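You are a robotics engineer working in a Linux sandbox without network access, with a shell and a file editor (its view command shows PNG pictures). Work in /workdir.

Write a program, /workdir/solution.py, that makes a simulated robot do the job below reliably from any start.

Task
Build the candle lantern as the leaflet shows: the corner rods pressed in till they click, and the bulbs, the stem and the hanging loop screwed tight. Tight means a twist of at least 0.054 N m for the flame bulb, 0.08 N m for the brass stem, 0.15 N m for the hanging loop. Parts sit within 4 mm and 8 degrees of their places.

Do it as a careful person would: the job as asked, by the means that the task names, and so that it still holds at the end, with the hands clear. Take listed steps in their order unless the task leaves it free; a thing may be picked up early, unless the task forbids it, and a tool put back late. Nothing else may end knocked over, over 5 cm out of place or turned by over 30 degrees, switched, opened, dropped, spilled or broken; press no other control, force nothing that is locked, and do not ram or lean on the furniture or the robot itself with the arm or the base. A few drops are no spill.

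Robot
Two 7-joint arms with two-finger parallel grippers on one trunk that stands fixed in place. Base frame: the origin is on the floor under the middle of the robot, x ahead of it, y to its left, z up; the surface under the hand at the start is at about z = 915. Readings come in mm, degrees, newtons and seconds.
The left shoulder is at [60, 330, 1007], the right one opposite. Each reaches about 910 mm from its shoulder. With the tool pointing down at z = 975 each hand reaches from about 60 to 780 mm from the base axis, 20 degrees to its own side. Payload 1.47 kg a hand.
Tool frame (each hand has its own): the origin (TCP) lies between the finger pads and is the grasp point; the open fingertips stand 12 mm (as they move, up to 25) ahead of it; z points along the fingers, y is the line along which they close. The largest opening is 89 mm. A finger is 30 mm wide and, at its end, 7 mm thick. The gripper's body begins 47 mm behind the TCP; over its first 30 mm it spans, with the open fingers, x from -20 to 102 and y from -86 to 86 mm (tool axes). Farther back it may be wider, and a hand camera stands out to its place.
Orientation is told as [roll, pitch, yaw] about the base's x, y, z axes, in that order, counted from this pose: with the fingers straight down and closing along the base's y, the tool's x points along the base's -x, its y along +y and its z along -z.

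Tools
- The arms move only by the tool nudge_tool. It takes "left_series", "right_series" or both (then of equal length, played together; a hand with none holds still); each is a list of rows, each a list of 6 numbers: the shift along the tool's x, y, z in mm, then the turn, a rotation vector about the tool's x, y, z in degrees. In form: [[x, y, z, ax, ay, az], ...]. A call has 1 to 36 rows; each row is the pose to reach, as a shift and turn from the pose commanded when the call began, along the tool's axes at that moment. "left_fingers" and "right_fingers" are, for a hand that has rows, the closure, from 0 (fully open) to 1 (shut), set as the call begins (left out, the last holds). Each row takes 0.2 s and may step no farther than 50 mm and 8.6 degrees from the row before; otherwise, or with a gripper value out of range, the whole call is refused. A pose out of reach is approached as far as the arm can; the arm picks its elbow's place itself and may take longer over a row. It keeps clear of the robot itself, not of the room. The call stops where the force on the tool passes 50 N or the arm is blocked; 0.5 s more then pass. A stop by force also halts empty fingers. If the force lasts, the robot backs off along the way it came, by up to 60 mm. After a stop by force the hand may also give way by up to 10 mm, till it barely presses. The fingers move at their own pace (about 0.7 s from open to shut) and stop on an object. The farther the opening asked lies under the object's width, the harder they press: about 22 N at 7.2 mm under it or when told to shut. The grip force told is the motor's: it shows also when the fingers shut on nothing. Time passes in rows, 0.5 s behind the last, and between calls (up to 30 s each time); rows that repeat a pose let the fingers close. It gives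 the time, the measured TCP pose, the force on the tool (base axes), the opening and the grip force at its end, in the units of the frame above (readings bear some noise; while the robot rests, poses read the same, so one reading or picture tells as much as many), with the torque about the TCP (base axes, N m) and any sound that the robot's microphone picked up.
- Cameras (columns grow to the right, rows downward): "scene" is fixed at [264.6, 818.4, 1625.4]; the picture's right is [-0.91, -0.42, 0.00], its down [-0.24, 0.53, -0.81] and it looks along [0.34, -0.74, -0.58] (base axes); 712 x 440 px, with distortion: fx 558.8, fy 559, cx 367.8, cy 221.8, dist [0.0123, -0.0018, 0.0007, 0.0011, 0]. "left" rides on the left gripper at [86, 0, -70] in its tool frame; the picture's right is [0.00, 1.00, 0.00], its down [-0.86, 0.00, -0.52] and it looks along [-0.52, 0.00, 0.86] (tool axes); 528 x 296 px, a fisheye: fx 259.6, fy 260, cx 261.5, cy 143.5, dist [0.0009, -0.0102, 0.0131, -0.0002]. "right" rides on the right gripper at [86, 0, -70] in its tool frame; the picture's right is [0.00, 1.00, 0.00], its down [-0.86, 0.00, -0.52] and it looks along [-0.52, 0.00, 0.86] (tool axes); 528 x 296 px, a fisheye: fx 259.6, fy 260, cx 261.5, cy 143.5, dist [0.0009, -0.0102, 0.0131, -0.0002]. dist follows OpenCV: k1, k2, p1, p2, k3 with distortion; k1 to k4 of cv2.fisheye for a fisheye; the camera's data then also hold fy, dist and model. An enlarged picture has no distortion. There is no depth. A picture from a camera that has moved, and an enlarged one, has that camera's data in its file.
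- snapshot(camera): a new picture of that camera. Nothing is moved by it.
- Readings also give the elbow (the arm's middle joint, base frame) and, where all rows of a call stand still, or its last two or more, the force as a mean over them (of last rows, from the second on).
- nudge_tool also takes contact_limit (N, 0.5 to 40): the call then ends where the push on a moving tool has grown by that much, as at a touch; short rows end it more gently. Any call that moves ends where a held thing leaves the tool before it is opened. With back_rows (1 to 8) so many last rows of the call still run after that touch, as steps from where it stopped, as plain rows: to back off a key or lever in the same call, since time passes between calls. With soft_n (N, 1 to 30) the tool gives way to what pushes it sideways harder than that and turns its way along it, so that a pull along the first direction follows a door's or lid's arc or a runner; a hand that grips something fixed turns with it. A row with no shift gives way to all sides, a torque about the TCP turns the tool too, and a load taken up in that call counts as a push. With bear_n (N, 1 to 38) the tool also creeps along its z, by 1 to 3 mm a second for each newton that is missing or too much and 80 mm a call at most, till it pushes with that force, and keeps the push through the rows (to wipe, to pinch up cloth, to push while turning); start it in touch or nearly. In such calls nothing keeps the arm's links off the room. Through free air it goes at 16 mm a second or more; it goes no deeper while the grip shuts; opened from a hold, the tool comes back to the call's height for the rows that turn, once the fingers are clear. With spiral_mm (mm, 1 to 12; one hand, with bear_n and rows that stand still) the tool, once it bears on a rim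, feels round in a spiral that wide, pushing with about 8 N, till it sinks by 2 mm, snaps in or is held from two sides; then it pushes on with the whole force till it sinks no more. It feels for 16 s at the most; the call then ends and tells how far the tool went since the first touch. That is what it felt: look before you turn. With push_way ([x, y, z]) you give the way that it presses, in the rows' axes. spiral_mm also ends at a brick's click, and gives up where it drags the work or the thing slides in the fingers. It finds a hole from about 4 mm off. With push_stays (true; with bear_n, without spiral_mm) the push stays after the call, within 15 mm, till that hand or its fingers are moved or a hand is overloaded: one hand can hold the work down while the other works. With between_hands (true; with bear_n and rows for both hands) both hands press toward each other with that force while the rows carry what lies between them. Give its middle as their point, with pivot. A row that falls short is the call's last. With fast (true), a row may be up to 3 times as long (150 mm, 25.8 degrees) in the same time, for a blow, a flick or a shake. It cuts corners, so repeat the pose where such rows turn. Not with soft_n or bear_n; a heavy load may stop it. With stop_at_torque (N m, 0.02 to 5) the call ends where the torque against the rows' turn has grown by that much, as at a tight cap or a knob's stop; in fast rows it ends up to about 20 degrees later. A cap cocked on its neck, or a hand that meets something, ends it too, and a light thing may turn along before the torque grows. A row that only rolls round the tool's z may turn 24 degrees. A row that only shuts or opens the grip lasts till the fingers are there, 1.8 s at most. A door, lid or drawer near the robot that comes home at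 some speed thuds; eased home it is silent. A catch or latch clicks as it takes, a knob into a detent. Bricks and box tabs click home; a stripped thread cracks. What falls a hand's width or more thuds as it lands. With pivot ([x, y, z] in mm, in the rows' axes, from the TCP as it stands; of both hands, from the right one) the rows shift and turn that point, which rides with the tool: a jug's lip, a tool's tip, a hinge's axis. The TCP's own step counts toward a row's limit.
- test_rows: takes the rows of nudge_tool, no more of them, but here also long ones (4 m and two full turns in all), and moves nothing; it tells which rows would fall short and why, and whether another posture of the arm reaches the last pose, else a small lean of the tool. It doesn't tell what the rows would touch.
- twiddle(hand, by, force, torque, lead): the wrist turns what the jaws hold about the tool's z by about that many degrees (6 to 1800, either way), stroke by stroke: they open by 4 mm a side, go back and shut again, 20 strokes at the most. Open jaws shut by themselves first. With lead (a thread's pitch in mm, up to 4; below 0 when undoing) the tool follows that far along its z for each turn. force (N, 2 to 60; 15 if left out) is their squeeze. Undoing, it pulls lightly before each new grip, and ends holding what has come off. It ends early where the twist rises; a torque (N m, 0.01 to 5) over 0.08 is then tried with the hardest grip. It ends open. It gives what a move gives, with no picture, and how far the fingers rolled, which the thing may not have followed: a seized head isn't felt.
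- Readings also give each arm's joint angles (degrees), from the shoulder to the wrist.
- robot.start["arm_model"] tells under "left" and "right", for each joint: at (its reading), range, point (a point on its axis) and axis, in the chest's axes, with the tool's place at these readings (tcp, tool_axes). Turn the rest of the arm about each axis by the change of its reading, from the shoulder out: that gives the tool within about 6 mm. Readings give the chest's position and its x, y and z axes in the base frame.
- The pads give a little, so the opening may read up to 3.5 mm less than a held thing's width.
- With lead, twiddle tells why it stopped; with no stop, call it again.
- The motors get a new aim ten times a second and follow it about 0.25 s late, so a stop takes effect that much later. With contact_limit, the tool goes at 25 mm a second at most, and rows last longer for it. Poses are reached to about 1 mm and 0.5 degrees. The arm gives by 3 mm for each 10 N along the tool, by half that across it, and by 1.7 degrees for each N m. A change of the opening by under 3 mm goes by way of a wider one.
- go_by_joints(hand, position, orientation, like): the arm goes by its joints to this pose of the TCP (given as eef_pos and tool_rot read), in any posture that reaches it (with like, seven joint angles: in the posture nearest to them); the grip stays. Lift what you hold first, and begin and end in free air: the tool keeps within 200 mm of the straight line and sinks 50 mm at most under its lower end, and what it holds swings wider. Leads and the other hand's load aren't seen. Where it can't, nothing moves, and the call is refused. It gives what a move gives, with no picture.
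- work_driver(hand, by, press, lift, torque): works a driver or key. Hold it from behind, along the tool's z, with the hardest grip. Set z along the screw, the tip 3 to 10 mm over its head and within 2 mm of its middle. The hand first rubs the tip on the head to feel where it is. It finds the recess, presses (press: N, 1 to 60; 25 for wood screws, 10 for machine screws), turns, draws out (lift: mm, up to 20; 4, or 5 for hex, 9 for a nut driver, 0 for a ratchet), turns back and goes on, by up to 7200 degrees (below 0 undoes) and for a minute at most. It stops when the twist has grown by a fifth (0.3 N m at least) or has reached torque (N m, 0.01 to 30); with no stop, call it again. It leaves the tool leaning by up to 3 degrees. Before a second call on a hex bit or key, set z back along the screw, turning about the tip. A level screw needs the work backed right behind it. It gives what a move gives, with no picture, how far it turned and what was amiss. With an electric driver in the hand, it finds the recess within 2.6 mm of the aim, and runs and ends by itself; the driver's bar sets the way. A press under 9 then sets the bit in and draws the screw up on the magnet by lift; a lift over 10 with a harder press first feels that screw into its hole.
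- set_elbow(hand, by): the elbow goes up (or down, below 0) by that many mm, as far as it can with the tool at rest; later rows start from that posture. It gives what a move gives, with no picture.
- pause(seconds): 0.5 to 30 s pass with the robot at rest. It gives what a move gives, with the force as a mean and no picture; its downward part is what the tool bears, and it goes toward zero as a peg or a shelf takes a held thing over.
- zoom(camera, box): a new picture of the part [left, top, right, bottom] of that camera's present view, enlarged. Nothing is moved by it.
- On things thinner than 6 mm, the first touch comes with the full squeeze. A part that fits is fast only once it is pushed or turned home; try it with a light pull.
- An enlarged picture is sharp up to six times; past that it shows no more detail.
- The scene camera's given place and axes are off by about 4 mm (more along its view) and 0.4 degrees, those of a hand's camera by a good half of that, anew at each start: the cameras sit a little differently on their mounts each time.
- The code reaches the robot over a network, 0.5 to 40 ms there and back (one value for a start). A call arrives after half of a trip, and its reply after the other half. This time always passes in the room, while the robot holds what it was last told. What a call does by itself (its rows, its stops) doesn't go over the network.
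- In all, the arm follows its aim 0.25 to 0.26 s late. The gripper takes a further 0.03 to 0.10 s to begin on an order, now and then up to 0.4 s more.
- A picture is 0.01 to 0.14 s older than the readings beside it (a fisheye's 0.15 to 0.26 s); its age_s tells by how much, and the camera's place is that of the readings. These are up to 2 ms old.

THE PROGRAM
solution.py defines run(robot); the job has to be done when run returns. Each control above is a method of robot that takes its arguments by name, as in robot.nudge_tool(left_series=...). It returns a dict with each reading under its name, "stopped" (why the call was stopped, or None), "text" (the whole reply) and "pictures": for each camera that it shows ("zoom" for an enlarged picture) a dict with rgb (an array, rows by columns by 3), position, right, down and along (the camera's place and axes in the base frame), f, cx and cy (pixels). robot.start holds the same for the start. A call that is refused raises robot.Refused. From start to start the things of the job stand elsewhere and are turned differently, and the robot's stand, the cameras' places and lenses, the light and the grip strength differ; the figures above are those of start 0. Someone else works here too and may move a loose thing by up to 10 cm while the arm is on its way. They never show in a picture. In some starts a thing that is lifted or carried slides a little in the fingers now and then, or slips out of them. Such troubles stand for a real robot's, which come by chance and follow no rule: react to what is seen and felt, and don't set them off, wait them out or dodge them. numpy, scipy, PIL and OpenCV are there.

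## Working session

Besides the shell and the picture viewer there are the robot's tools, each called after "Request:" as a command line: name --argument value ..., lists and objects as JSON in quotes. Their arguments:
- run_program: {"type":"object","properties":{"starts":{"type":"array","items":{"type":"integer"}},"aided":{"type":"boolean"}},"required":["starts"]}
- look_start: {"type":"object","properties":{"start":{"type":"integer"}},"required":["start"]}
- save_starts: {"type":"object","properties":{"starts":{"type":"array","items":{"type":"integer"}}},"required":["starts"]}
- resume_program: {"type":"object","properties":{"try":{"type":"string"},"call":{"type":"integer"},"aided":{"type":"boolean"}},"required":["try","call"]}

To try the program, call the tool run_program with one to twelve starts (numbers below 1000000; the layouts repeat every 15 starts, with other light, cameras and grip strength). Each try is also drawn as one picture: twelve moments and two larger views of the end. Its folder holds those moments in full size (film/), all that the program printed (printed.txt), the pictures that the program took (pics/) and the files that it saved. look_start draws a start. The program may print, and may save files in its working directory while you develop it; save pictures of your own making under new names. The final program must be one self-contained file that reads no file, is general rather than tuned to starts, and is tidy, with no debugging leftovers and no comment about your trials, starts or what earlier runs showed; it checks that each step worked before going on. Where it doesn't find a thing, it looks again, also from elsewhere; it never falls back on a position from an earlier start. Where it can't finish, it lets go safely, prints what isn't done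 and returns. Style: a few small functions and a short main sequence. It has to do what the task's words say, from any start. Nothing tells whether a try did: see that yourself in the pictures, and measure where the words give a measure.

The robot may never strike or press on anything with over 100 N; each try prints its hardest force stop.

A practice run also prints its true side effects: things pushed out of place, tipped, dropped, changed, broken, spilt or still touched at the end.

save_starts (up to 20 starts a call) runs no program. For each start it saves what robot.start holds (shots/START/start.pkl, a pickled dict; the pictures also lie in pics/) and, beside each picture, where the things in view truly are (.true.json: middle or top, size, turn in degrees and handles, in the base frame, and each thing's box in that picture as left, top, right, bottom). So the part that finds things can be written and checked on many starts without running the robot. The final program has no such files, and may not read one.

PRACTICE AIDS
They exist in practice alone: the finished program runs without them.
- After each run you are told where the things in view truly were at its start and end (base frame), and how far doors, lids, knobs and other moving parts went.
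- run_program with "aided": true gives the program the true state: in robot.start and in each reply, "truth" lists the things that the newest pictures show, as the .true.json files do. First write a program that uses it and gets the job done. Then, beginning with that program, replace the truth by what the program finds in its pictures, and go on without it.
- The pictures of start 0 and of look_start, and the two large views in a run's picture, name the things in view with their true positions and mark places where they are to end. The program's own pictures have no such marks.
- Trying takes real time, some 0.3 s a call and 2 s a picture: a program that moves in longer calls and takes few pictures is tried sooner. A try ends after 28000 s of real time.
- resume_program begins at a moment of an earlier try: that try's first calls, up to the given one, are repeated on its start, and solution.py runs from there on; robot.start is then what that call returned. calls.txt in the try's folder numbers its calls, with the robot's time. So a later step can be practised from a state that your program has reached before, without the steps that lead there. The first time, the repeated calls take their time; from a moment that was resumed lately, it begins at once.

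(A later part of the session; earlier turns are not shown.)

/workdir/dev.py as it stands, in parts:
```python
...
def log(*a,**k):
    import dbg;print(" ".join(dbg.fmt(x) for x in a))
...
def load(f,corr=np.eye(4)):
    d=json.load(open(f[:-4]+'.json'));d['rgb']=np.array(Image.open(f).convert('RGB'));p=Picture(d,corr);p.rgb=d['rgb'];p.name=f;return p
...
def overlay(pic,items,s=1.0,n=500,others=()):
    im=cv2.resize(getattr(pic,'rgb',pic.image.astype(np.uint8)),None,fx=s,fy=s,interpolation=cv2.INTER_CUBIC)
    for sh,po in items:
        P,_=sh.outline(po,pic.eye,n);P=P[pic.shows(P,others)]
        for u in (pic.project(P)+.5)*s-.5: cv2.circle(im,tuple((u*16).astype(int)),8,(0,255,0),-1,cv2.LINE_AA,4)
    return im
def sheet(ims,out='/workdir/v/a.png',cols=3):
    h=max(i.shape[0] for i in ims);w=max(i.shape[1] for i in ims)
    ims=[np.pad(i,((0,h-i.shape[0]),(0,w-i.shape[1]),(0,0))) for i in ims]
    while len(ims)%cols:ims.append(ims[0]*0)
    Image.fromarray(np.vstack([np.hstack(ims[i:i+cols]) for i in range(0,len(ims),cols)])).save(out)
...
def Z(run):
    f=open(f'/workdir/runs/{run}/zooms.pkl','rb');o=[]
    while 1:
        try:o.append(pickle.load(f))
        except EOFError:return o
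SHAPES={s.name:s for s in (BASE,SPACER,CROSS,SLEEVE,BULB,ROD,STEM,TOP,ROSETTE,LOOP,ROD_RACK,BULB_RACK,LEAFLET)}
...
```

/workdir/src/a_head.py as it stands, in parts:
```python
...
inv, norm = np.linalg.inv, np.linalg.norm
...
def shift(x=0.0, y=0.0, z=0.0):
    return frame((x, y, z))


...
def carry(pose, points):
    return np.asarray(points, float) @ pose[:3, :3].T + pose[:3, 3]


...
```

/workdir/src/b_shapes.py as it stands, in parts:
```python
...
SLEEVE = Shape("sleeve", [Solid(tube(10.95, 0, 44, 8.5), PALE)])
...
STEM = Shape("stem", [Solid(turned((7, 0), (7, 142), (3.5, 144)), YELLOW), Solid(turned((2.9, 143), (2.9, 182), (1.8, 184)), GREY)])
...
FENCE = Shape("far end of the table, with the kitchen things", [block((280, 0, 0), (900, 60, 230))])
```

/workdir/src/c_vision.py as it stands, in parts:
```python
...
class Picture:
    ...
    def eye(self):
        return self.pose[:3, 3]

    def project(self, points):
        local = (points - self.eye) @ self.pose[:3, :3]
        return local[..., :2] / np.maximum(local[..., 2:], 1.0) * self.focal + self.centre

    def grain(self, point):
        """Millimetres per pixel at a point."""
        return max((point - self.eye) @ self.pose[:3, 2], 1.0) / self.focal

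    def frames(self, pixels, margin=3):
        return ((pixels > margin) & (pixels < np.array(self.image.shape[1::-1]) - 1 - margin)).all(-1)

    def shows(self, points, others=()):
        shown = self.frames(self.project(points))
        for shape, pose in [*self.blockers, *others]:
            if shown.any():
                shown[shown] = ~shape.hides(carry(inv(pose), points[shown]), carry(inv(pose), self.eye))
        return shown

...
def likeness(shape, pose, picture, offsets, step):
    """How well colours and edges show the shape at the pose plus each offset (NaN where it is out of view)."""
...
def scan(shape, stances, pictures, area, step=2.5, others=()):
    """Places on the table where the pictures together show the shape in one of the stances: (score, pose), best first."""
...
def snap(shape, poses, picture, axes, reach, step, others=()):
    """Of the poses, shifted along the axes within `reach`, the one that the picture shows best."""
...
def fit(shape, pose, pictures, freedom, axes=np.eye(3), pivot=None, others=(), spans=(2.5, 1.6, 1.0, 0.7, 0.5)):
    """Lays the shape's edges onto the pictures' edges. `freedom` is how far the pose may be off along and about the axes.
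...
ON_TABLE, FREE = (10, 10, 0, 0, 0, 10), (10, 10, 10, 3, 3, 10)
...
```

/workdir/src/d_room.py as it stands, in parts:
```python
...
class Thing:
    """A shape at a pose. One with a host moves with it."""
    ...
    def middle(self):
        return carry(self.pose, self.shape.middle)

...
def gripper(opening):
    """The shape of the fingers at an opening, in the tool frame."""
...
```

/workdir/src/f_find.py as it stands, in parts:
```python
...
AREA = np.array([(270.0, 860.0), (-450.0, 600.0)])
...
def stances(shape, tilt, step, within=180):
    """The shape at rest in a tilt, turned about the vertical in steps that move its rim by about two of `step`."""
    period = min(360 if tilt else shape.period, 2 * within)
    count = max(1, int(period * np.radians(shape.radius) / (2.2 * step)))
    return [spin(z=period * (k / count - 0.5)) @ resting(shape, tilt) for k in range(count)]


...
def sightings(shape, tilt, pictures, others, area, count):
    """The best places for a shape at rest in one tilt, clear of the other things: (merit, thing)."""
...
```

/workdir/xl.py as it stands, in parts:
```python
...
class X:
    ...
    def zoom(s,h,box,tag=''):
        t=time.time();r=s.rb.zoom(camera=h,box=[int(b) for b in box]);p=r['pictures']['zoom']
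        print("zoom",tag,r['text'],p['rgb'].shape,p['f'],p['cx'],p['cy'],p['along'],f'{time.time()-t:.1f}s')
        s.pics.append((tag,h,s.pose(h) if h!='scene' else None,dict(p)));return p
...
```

```bash
cd /workdir && sed -n '295,299p;306p' runs/019_start9/trace.txt | cut -c1-700 ; sed -n '/plan rosette/,$p' runs/019_start9/log.txt | head -20 | cut -c1-250; for s in 2 4 5 11 12; do n=$(grep "took rosette" runs/019_start$s/log.txt | cut -d' ' -f1); grep "plan rosette" runs/019_start$s/log.txt; sed -n "$((n-2)),$((n))p" runs/019_start$s/trace.txt | cut -c1-230| sed 's/M=\[[^]]*\]//;s/J=.*//'; done
```

```text
295 581.7 nudge_tool left rows=3 {'contact_limit': 5} p=[356.0, -88.7, 945.7] r=[0.1, -28.2, 59.6] F=[0.1, -0.2, 1.0] M=[0.02, 0.0, -0.01] o=51.4 g=0.0 J=[43.5, 23.5, 26.4, 92.8, -31.7, 86.4, -42.9] 
296 582.4 nudge_tool left rows=1 {} p=[355.9, -88.9, 946.8] r=[0.0, -28.2, 59.6] F=[-0.7, -0.7, 0.2] M=[0.0, -0.02, 0.0] o=51.4 g=0.1 J=[43.5, 23.4, 26.5, 92.7, -31.6, 86.5, -43.0] 
297 583.1 nudge_tool left rows=1 {} p=[355.9, -88.8, 946.6] r=[0.0, -28.2, 59.6] F=[0.0, 0.0, -0.3] M=[-0.01, 0.03, -0.04] o=51.4 g=0.1 J=[43.5, 23.4, 26.5, 92.7, -31.6, 86.5, -43.0] 
298 584.4 nudge_tool left rows=2 {'left_fingers': 0.717027027027027} p=[355.7, -89.8, 950.9] r=[-0.3, -27.7, 59.3] F=[-0.7, -0.9, 4.8] M=[-0.03, -0.04, 0.01] o=27.9 g=4.2 J=[43.3, 22.8, 26.7, 92.9, -31.5, 86.2, -43.5] 
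299 586.2 nudge_tool left rows=2 {'left_fingers': 0.41976744186046516} p=[355.4, -90.2, 950.8] r=[-0.4, -27.6, 59.3] F=[0.1, 0.9, 0.6] M=[-0.03, -0.01, -0.01] o=52.0 g=0.0 J=[43.3, 22.7, 26.7, 93.0, -31.4, 86.0, -43.5] 
306 594.2 nudge_tool left rows=2 {'left_fingers': 0.717027027027027} p=[360.5, -88.6, 950.6] r=[-0.3, -19.8, 59.4] F=[0.8, -0.4, 5.2] M=[-0.06, 0.0, -0.01] o=26.4 g=2.5 J=[38.6, 18.8, 27.0, 97.4, -25.3, 78.6, -47.5] 
287 572s plan rosette 23.2 left 240 -28
288 576s   elbow left [43.3 21.4 26.8 89.6 -30.5 90.8 -45.6] [152.9 211.4 1263.2] <356.8,-85.2,68.1 y-120.5 l152.1>
289 577s    ! set_elbow left hand out of reach, approached as far as the arm can: row 1
289 577s      -> left [43.2 21.3 26.8 89.6 -30.4 90.7 -45.6] [152.9 211.4 1263.2] <356.8,-85.5,68.6 y-120.5 l152.2>
290 577s locate rosette <356.1,-86.2,1.7 y-0.6 l0.0> 0.84 [-4.21 -2.76]
298 584s took rosette left -28 o 27.9 g 4.2 [13 1.68 31.8]
300 587s TROUBLE the fingers did not close on the rosette
300 587s plan rosette 23.5 left 240 -20
301 590s   elbow left [38.9 17.5 27.3 94.3 -24.2 83.3 -48.7] [147.5 228.2 1269.4] <356.7,-86.8,64.7 y-120.4 l159.9>
302 591s    ! set_elbow left hand out of reach, approached as far as the arm can: row 1
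302 591s      -> left [38.9 17.5 27.4 94.3 -24.2 83.2 -48.7] [146.9 232.2 1273.9] <356.6,-86.8,64.9 y-120.4 l159.9>
303 591s locate rosette <360.8,-87.5,2.4 y-4.2 l0.0> 0.83 [4.72 -1.34]
306 594s took rosette left -20 o 26.4 g 2.5 [10.2 0.44 31.6]
308 596s TROUBLE the fingers did not close on the rosette
308 596s plan rosette 23.2 left 255 -28
309 600s   elbow left [44.5 25.7 25.6 82.7 -28.3 96.5 -36.8] [165.3 193.6 1248.8] <357.8,-86.9,68.4 y-109.2 l151.9>
310 601s    ! set_elbow left hand out of reach, approached as far as the arm can: row 1
310 601s      -> left [44.4 25.7 25.6 82.8 -28.3 96.5 -36.8] [162.1 193.4 1252.6] <357.6,-87.1,68.8 y-109.2 l152.0>
311 601s locate rosette <360.7,-88.7,3.0 y-4.9 l0.0> 0.74 [-0.11 -1.17]
317 606s took rosette left -28 o 27.2 g 2.9 [12.4 1.15 29.9]
261 520s plan rosette 30.4 left 0 0
266 527.3 nudge_tool left rows=3 {'contact_limit': 5} p=[686.0, 168.6, 939.5] r=[-0.2, 0.1, 175.6] F=[-0.2, -0.6, 0.2]  o=51.5 g=0.0 
267 528.0 nudge_tool left rows=1 {} p=[685.1, 169.0, 939.5] r=[-0.2, 0.1, 175.6] F=[0.1, 0.3, 0.3]  o=51.5 g=0.0 
268 529.1 nudge_tool left rows=2 {'left_fingers': 0.717027027027027} p=[685.3, 168.2, 939.9] r=[0.0, 0.1, 175.6] F=[-0.3, -1.2, 1.9]  o=35.3 g=19.7 
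250 498s plan rosette 30.3 left 345 0
257 504.9 nudge_tool left rows=1 {} p=[333.4, 219.3, 942.1] r=[0.1, -0.1, 164.9] F=[-0.2, -1.0, 0.2]  o=51.6 g=0.1 
258 505.6 nudge_tool left rows=1 {} p=[332.5, 217.9, 940.9] r=[0.1, -0.1, 164.9] F=[-0.2, 0.7, 0.5]  o=51.6 g=0.0 
259 507.4 nudge_tool left rows=2 {'left_fingers': 0.717027027027027} p=[332.6, 217.8, 940.8] r=[0.1, -0.1, 164.9] F=[-0.6, 0.5, -0.3]  o=33.2 g=27.8 
230 504s plan rosette 30.2 left 300 0
234 509.8 nudge_tool left rows=1 {} p=[360.9, 187.2, 951.4] r=[0.1, 0.1, 119.7] F=[0.0, -0.2, -0.1]  o=51.3 g=0.1 
235 510.9 nudge_tool left rows=3 {'contact_limit': 5} p=[361.4, 187.0, 940.7] r=[0.1, 0.1, 119.7] F=[0.2, 0.1, -0.3]  o=51.3 g=0.0 
236 512.5 nudge_tool left rows=2 {'left_fingers': 0.717027027027027} p=[361.3, 187.0, 940.9] r=[0.0, 0.1, 119.7] F=[1.1, -1.5, -0.1]  o=33.4 g=23.2 
248 497s plan rosette 26.2 left 315 12
253 503.6 nudge_tool left rows=3 {'contact_limit': 5} p=[744.2, 127.1, 940.6] r=[-0.1, 11.8, 136.0] F=[0.4, -0.1, 1.1]  o=51.4 g=0.0 
254 504.3 nudge_tool left rows=1 {} p=[743.3, 125.8, 942.1] r=[-0.1, 11.9, 136.0] F=[0.5, -0.2, -0.8]  o=51.4 g=0.1 
255 505.4 nudge_tool left rows=2 {'left_fingers': 0.717027027027027} p=[743.2, 125.6, 942.5] r=[-0.1, 11.9, 136.0] F=[-0.8, -1.0, 0.2]  o=36.0 g=24.1 
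241 479s plan rosette 26.8 left 75 -6
246 486.6 nudge_tool left rows=1 {} p=[537.8, 228.2, 941.7] r=[-0.2, -5.9, -106.5] F=[0.5, 1.3, 0.6]  o=51.4 g=0.0 
247 487.3 nudge_tool left rows=1 {} p=[537.6, 229.0, 941.8] r=[-0.2, -5.9, -106.5] F=[0.4, -0.7, 0.3]  o=51.4 g=0.1 
248 488.4 nudge_tool left rows=2 {'left_fingers': 0.717027027027027} p=[537.6, 229.0, 942.0] r=[-0.1, -5.9, -106.5] F=[-0.2, -0.1, 0.0]  o=36.1 g=26.2 
```

```bash
cd /workdir && cat > t.py <<'E'
from dev import *
import glob
ims=[]
for r,n in (('019_start9',290),('019_start9',303),('019_start11',None),('019_start4',252),('019_start4',263),('019_start4',273)):
    if n is None: n=int([l for l in open(f'runs/{r}/log.txt') if 'locate rosette' in l][0].split()[0])
    f=glob.glob(f'runs/{r}/o{n:03d}_*.jpg')[0]
    im=np.array(Image.open(f));h,w=im.shape[:2];ims.append(cv2.resize(im,(480,480*h//w)))
sheet(ims)
for z in Z('019_start9'):
    if z[0] in(290,303): print([t for t in z[5] if 'ros' in t['name']])
E
python3 t.py; grep mount runs/019_start9/log.txt
```

```text
[{'name': 'candle arm cross', 'centre': [475.0, -20.0, 976.0], 'size': [122.0, 122.0, 60.0], 'yaw': -120.0, 'tilt': 0, 'foot_top_z': [946.0, 1006.0]}, {'name': 'brass rosette', 'centre': [358.0, -84.0, 919.0], 'size': [36.0, 36.0, 8.0], 'yaw': -165.0, 'tilt': 0, 'foot_top_z': [915.0, 923.0]}]
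[{'name': 'candle arm cross', 'centre': [475.0, -20.0, 976.0], 'size': [122.0, 122.0, 60.0], 'yaw': -120.0, 'tilt': 0, 'foot_top_z': [946.0, 1006.0]}, {'name': 'brass rosette', 'centre': [363.0, -85.0, 919.0], 'size': [36.0, 36.0, 8.0], 'yaw': -164.0, 'tilt': 0, 'foot_top_z': [915.0, 923.0]}]
49 108s mount right [3.38 -0.52 0.69 0.03 -0.68 0.49] <581.0,-23.9,0.6 y-12.4 l0.1> 0.85
66 132s mount left [-0.44 -3.26 8.44 -0.28 0.76 -0.34] <579.1,-25.4,-5.9 y-11.1 l0.9> 0.33
92 175s mount left [3.94 0.4 3.91 0.09 -0.34 0.66] <579.0,-25.3,-0.6 y-12.5 l0.7> 0.47
112 210s mount left [2.99 -0.04 3.96 -0.23 -0.02 0.45] <450.3,267.1,1.6 y28.5 l0.1> 0.82
```

View /workdir/v/a.png

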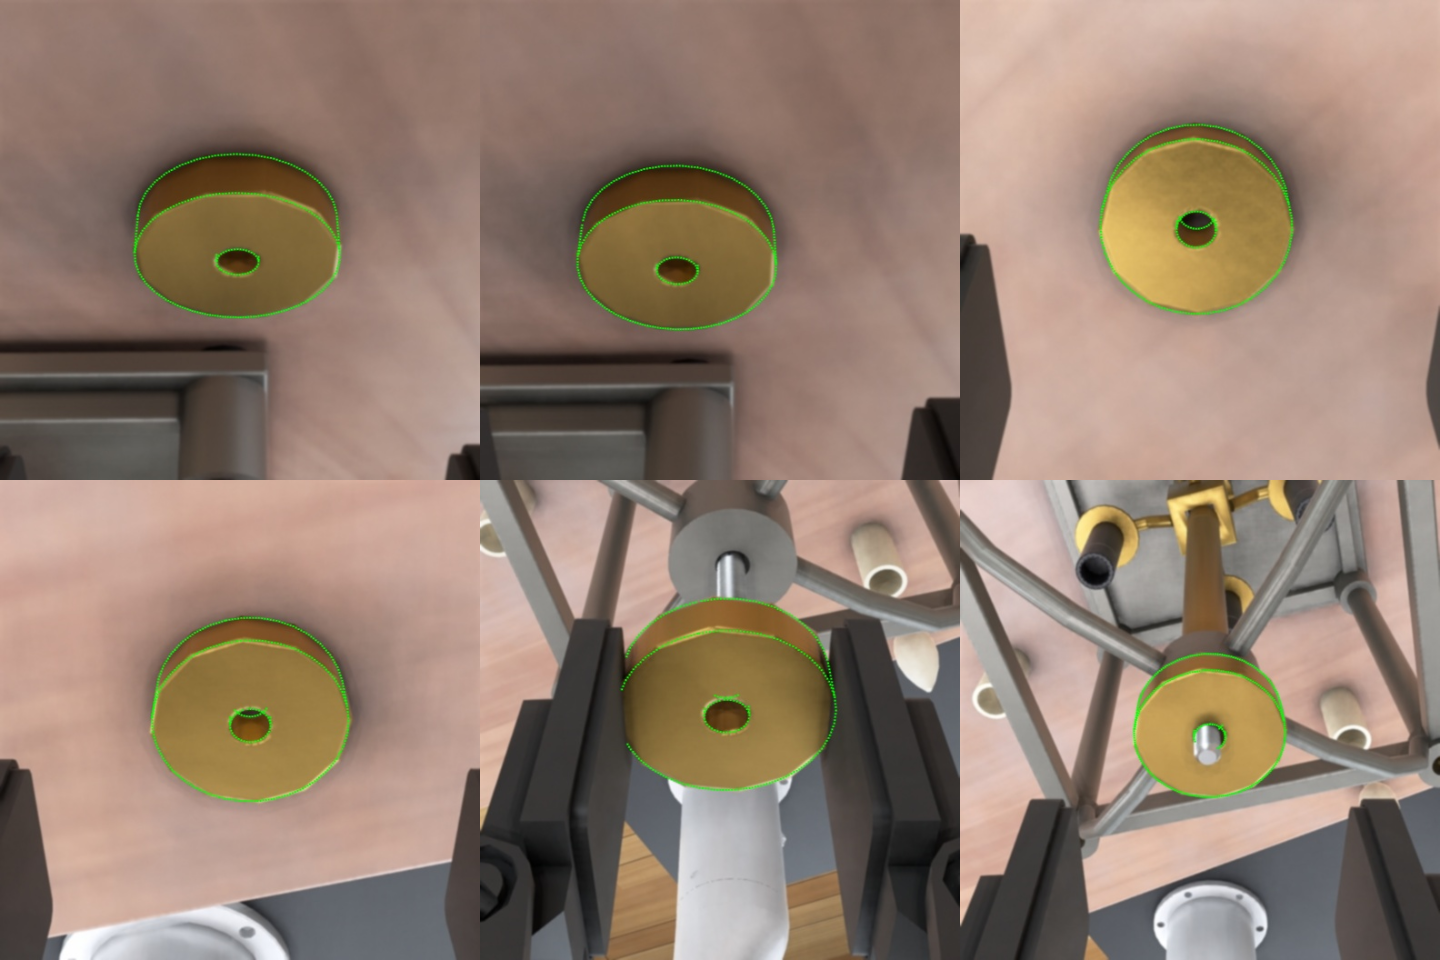

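```bash
cd /workdir && cat > t.py <<'E'
from dev import *
import glob
def pics(run):
    fs=sorted(glob.glob(f'runs/{run}/pics/*zoom.png'));zs=Z(run);assert len(fs)==len(zs)
    return [(z,f) for z,f in zip(zs,fs)]
def mk(z,f):
    p=load(f,z[4]);p.blockers=[(gripper(round(z[3])),z[2])];return p
ims=[]
for s in (0,2,3,4,5,9,11,12):
    L=[(z,f) for z,f in pics(f'019_start{s}') if z[6] and z[6][0]=='stem']
    (z1,f1),(z2,f2)=L[:2];p1,p2=mk(z1,f1),mk(z2,f2);hp=z1[2];axes=hp[:3,:3]
    held=hp@z1[6][1];waist=carry(held,(0,0,132));one=hp@z2[6][1]
    pose=snap(STEM,[held],p1,axes.T[1:2],3,.5)
    two,sh=fit(STEM,pose,[p1,p2],(1,1,.7,.7,1,.7),axes,waist)
    print(s,p1.image.shape,p2.image.shape,round(p1.grain(held[:3,3]),2),round(p2.grain(held[:3,3]),2),'foot prior',carry(inv(hp),held[:3,3]),'one',carry(inv(hp),one[:3,3]),'two',carry(inv(hp),two[:3,3]),round(sh,2))
    im=overlay(p2,[(STEM,two)],1,1500);u=p2.project(two[:3,3]).astype(int)
    ims.append(cv2.resize(np.pad(im,((90,90),(90,90),(0,0)))[u[1]:u[1]+180,u[0]:u[0]+180],None,fx=2,fy=2))
sheet(ims,cols=4)
E
python3 t.py
```

```text
0 (528, 528, 3) (528, 528, 3) 0.7 0.35 foot prior [-31.79   0.29 143.57] one [-28.76   1.12 143.36] two [-30.05   1.04 143.21] 0.82
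2 (528, 528, 3) (528, 528, 3) 0.7 0.34 foot prior [-31.29  -0.58 143.66] one [-29.84  -1.44 143.17] two [-30.04  -1.35 143.29] 0.85
3 (528, 528, 3) (528, 528, 3) 0.71 0.38 foot prior [  0.21  -0.11 147.43] one [  0.3    0.91 147.52] two [  0.66   0.87 147.19] 0.85
4 (528, 528, 3) (528, 528, 3) 0.68 0.36 foot prior [ 32.5   -0.3  143.85] one [ 33.87   1.25 143.53] two [ 34.22   1.26 143.46] 0.93
5 (528, 528, 3) (528, 528, 3) 0.69 0.37 foot prior [ 33.67   0.41 145.12] one [ 36.7   -0.26 144.41] two [ 36.85  -0.25 144.41] 0.9
9 (528, 528, 3) (528, 528, 3) 0.7 0.38 foot prior [  0.37   0.33 146.31] one [  1.73   2.28 146.86] two [  1.94   2.47 146.91] 0.81
11 (528, 528, 3) (528, 528, 3) 0.7 0.36 foot prior [-15.99   0.85 147.41] one [-13.87   1.12 147.59] two [-13.79   1.05 147.85] 0.86
12 (528, 528, 3) (528, 528, 3) 0.72 0.36 foot prior [-31.15   0.   143.81] one [-29.17   0.82 143.77] two [-29.09   0.82 143.97] 0.85
```

View /workdir/v/a.png

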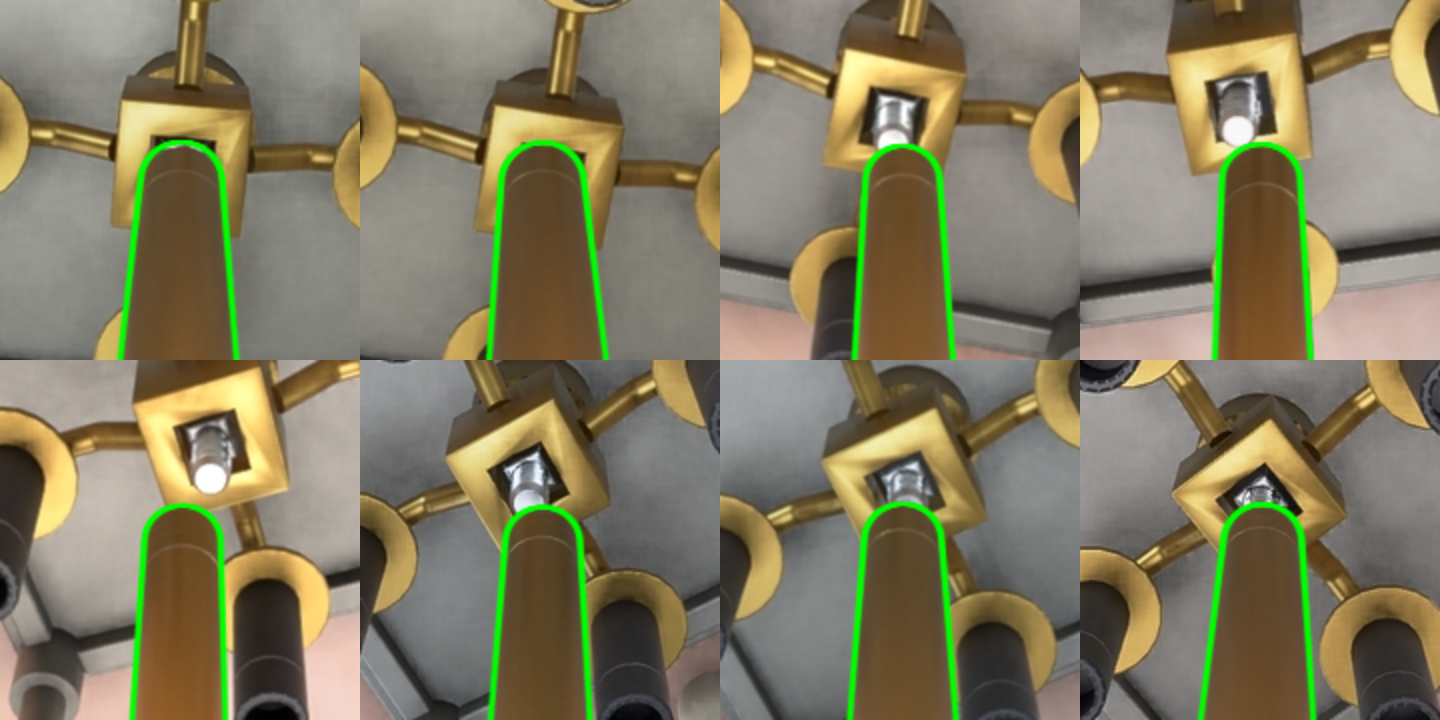

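```bash
cd /workdir && cat > t.py <<'E'
from dev import *
import glob
def pics(run):
    fs=sorted(glob.glob(f'runs/{run}/pics/*zoom.png'));zs=Z(run);assert len(fs)==len(zs)
    return [(z,f) for z,f in zip(zs,fs)]
L=pics('019_start3');mounts={z[1]:z[4] for z,f in L}
def mk(z,f):
    p=load(f,mounts[z[1]]);p.blockers=[(gripper(round(z[3])),z[2])];return p
P=[mk(*x) for x in L[:12]]
z=[z for z,f in L if len(z[7])>15][0]
others=[Thing({**SHAPES,FENCE.name:FENCE}[n],p) for n,p in z[7] if n not in('spacer','sleeve','bulb','rosette','loop')]
print([(t.shape.name,t.middle[:2].round()) for t in others])
pose=shift(698,-260,915);ims=[]
for p in P:
    pr=carry(pose,SLEEVE.skin[::8]);u=p.project(carry(pose,SLEEVE.middle))
    if p.frames(u):
        off=np.array([(x,y,0) for x in np.arange(-5,6,2.5) for y in np.arange(-5,6,2.5)])
        print(p.name[-12:],p.eye.round(),p.shows(pr,others).mean(),np.nanmax(likeness(SLEEVE,pose,p,off,2.5)),fit(SLEEVE,pose,[p],ON_TABLE,others=others,spans=(4,3,2,1.2))[1])
        u=u.astype(int);im=overlay(p,[(SLEEVE,pose)],1,40)
        ims.append(cv2.resize(np.pad(im,((80,80),(80,80),(0,0)))[u[1]:u[1]+160,u[0]:u[0]+160],None,fx=2,fy=2))
sheet(ims,cols=4)
print([(round(s,2),p[:2,3]) for s,p in scan(SLEEVE,stances(SLEEVE,0,2.5),P,AREA,2.5,others)[:14]])
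print([(round(m,2),t.middle[:2].round()) for m,t in sightings(SLEEVE,0,P,others,AREA,8)])
E
python3 t.py
```

```text
[('leaflet', array([885.,  90.])), ('far end of the table, with the kitchen things', array([590., 506.])), ('rod rack', array([ 593., -306.])), ('bulb rack', array([ 430., -270.])), ('cross', array([662., 306.])), ('top frame', array([454., 289.])), ('rod', array([ 594., -207.])), ('rod', array([ 593., -258.])), ('rod', array([ 592., -308.])), ('rod', array([ 591., -357.])), ('stem', array([ 591., -407.])), ('base', array([653., -25.]))]
007_zoom.png [ 425.  278. 1303.] 0.0 0.0 0.0
010_zoom.png [ 586.  299. 1277.] 1.0 0.596334956242488 0.5398643
029_zoom.png [ 542. -465. 1286.] 1.0 0.3299097742402969 0.70721626
043_zoom.png [ 503.  -94. 1288.] 1.0 0.43968824723675737 0.66739386
[(np.float64(0.61), array([402.5, -67.5])), (np.float64(0.61), array([ 332.5, -242.5])), (np.float64(0.58), array([ 520., -180.])), (np.float64(0.42), array([ 502.5, -372.5])), (np.float64(0.4), array([ 370. , -162.5])), (np.float64(0.39), array([ 697.5, -260. ])), (np.float64(0.39), array([570., -60.])), (np.float64(0.37), array([ 512.5, -265. ])), (np.float64(0.33), array([ 690. , -112.5])), (np.float64(0.33), array([822.5,  37.5])), (np.float64(0.31), array([530., 105.])), (np.float64(0.31), array([620. ,  52.5])), (np.float64(0.31), array([740.,   0.])), (np.float64(0.3), array([655. , -32.5]))]
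[(np.float64(1.35), array([405., -69.])), (np.float64(1.31), array([ 331., -244.])), (np.float64(1.34), array([ 521., -183.])), (np.float64(0.86), array([ 502., -373.])), (np.float64(0.71), array([ 370., -163.])), (np.float64(1.03), array([ 697., -261.])), (np.float64(0.67), array([ 513., -265.])), (np.float64(0.33), array([822.,  38.]))]
```

View /workdir/v/a.png

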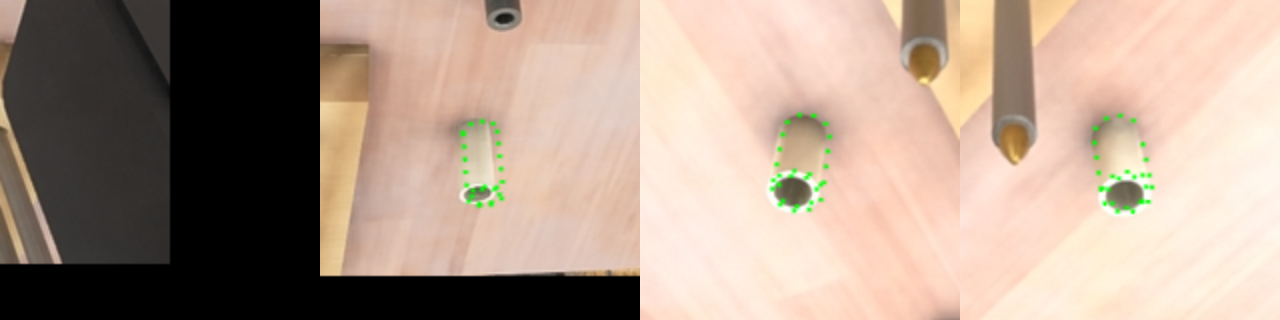

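```bash
cd /workdir && python3 -c "
import pickle
d=pickle.load(open('shots/4/start.pkl','rb'));print(d.keys());m=d['arm_model']
for s in ('left','right'): print(s,m[s]['range'],m[s]['at'],d[s+'_eef_pos'],d[s+'_tool_rot'])
"; for s in 2 4 5 11 12 17 19 26; do grep -A8 "load bulb" runs/018_start$s/log.txt | grep -e down -e bear -e spiral | cut -d' ' -f3- | tr '\n' ';'; echo; done; echo; cat runs/01[89]_start*/log.txt | grep " check " | awk '{print $4, $NF}' | sort | awk '{a[$1]=a[$1]" "$2} END{for(k in a)print k,a[k]}'; grep -h "p=\[2[89][0-9].[0-9], -\?4[78]" runs/019_start4/trace.txt | sed 's/.* p=/p=/;s/F=.*J=/J=/' | cut -c1-150; grep -h "loop turn" -B1 runs/019_start2/log.txt | head -2;  grep "bear_n': 3" runs/019_start*/trace.txt | sed 's/:.* r=/ r=/;s/F=.*J=/J=/' | awk 'NR%7==1'
```

```text
dict_keys(['stopped', 'text', 'time', 'left_eef_pos', 'left_tool_rot', 'left_ft_force', 'left_moment', 'left_opening', 'left_grip_force', 'left_joint angles', 'left_elbow', 'right_eef_pos', 'right_tool_rot', 'right_ft_force', 'right_moment', 'right_opening', 'right_grip_force', 'right_joint angles', 'right_elbow', 'chest position', 'chest axes', 'pictures', 'arm_model'])
left [[-175.0, 175.0], [-116.0, 118.0], [-175.0, 175.0], [-3.0, 181.0], [-175.0, 175.0], [-95.0, 178.0], [-175.0, 175.0]] [60.26, -25.85, -21.44, 105.53, -9.28, 98.63, -140.64] [354.6, 166.0, 1172.1] [0.0, 0.0, 0.0]
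right [[-175.0, 175.0], [-116.0, 118.0], [-175.0, 175.0], [-3.0, 181.0], [-175.0, 175.0], [-95.0, 178.0], [-175.0, 175.0]] [-39.81, -7.86, -0.83, 83.48, -0.12, 104.37, 139.34] [363.3, -591.6, 1217.8] [0.0, 0.0, 0.0]
 down [0.16 0.32 1.18] [0.4 0 0.2]; down [1.07 -0.21 1.02] [0.8 -1.1 -0.1];
 down [-0.18 0.83 -0.91] [1.2 0 2.6]; down [-1.08 0.23 -0.98] [0.3 0.7 0.5];


 down [1 -0.06 -1.36] [0.4 -0.7 2.5]; down [-0.15 1.18 -1.95] [-1.4 -0.1 3];


 down [0.31 0.05 -1.34] [-0.5 0.1 2.4]; down [0.2 0.72 -0.81] [-0.1 1 3.5];

spacer  0.96 0.96 0.97 0.97 0.98 0.98 0.98 0.98
rod  0.4 0.75 0.76
cross  0.75 0.76 0.77 0.78 0.79 0.79 0.8 0.8
loop  0.76 0.79 0.8 0.81 0.85
bulb  0.23 0.42 0.81 0.9 0.92 0.92 0.93 0.94 0.94 0.94 0.95 0.96 0.96 0.96 0.97 0.98 0.98 0.98 0.98 0.99
rosette  0.81 0.82 0.83 0.84 0.84 0.87
top  0.7 0.72 0.76 0.76 0.77 0.79 0.79 0.8
stem  0.18 0.28 0.36 0.36 0.73 0.76 0.76 0.77 0.77 0.79 0.79 0.8 0.81 0.81 0.81 0.81 0.81 0.82 0.83 0.83 0.84 0.85 0.88 0.91
sleeve  0.54 0.77 0.79 0.94 0.95 0.95 0.95 0.97
p=[289.7, -480.5, 1256.3] r=[0.2, -0.1, 150.1] J=[-14.4, -27.0, -10.5, 92.1, -5.4, 114.5, 3.9] 
p=[292.0, 476.7, 1254.8] r=[0.4, 0.0, -149.8] J=[8.7, -30.5, -22.1, 92.3, -11.8, 115.7, 14.4] 
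p=[292.0, 476.7, 1254.7] r=[0.3, 0.0, -149.9] J=[-5.9, -28.1, -14.9, 92.6, -7.3, 114.5, 8.0] left hand out of reach, approached as far as the arm can:
p=[292.6, -478.3, 1257.1] r=[0.1, -0.1, 150.1] J=[7.1, -29.5, -21.4, 91.4, -11.6, 116.0, 13.0] 
p=[293.2, -477.9, 1257.2] r=[0.1, -0.1, 150.1] J=[-6.7, -27.3, -14.4, 91.6, -7.3, 114.9, 7.3] right hand out of reach, approached as far as the arm ca
p=[288.9, 482.5, 1256.8] r=[0.2, 0.2, -150.1] J=[-7.3, -27.9, -14.8, 92.1, -7.4, 114.6, 6.3] 
p=[289.3, 482.5, 1256.7] r=[0.1, 0.2, -150.0] J=[-7.3, -27.8, -14.8, 92.0, -7.4, 114.6, 6.4] left hand out of reach, approached as far as the arm can:
p=[291.3, -480.1, 1260.9] r=[0.3, -0.1, 149.8] J=[52.6, -43.6, -34.5, 87.6, -29.3, 127.0, 37.8] 
p=[291.8, -480.0, 1261.2] r=[0.3, -0.1, 149.8] J=[-27.3, -25.4, -3.0, 90.5, -1.7, 114.9, -0.6] right hand out of reach, approached as far as the arm c
p=[288.5, 481.7, 1256.8] r=[0.0, 0.0, -149.9] J=[-18.4, -26.7, -8.6, 92.1, -4.2, 114.4, 2.2] 
p=[290.1, -478.4, 1260.3] r=[0.3, 0.0, 150.1] J=[29.1, -34.9, -30.0, 89.8, -19.6, 120.0, 23.7] 
p=[291.0, -477.7, 1259.8] r=[0.4, -0.1, 150.2] J=[1.9, -28.4, -18.6, 90.9, -10.2, 116.1, 10.7] right hand out of reach, approached as far as the arm c
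308 588s grip 6.3 [-0.6 0.3 0.5] 60
309 592s loop turn None [3.95 0.02 0.4 0.3 0.04 179.5] [6.3 0.6 1.9] [-0.01 -0.1 0.05]
runs/019_start11/trace.txt r=[-0.1, 0.0, -10.8] J=[13.9, -1.9, 11.9, 80.4, 0.5, 101.3, -164.9] 
runs/019_start12/trace.txt r=[-0.1, -0.2, -12.2] J=[3.3, 16.9, 33.6, 59.5, -9.6, 105.9, -159.1] 
runs/019_start2/trace.txt r=[-0.1, -0.2, 36.9] J=[6.8, 13.1, 21.5, 62.3, -5.1, 105.3, -116.7] 
runs/019_start4/trace.txt r=[0.0, 0.0, -11.5] J=[7.2, 15.9, 24.6, 59.4, -6.8, 106.0, -162.5] 
runs/019_start5/trace.txt r=[0.0, -0.2, 0.0] J=[3.0, 17.9, 30.8, 57.3, -9.6, 106.8, -150.2] 
```

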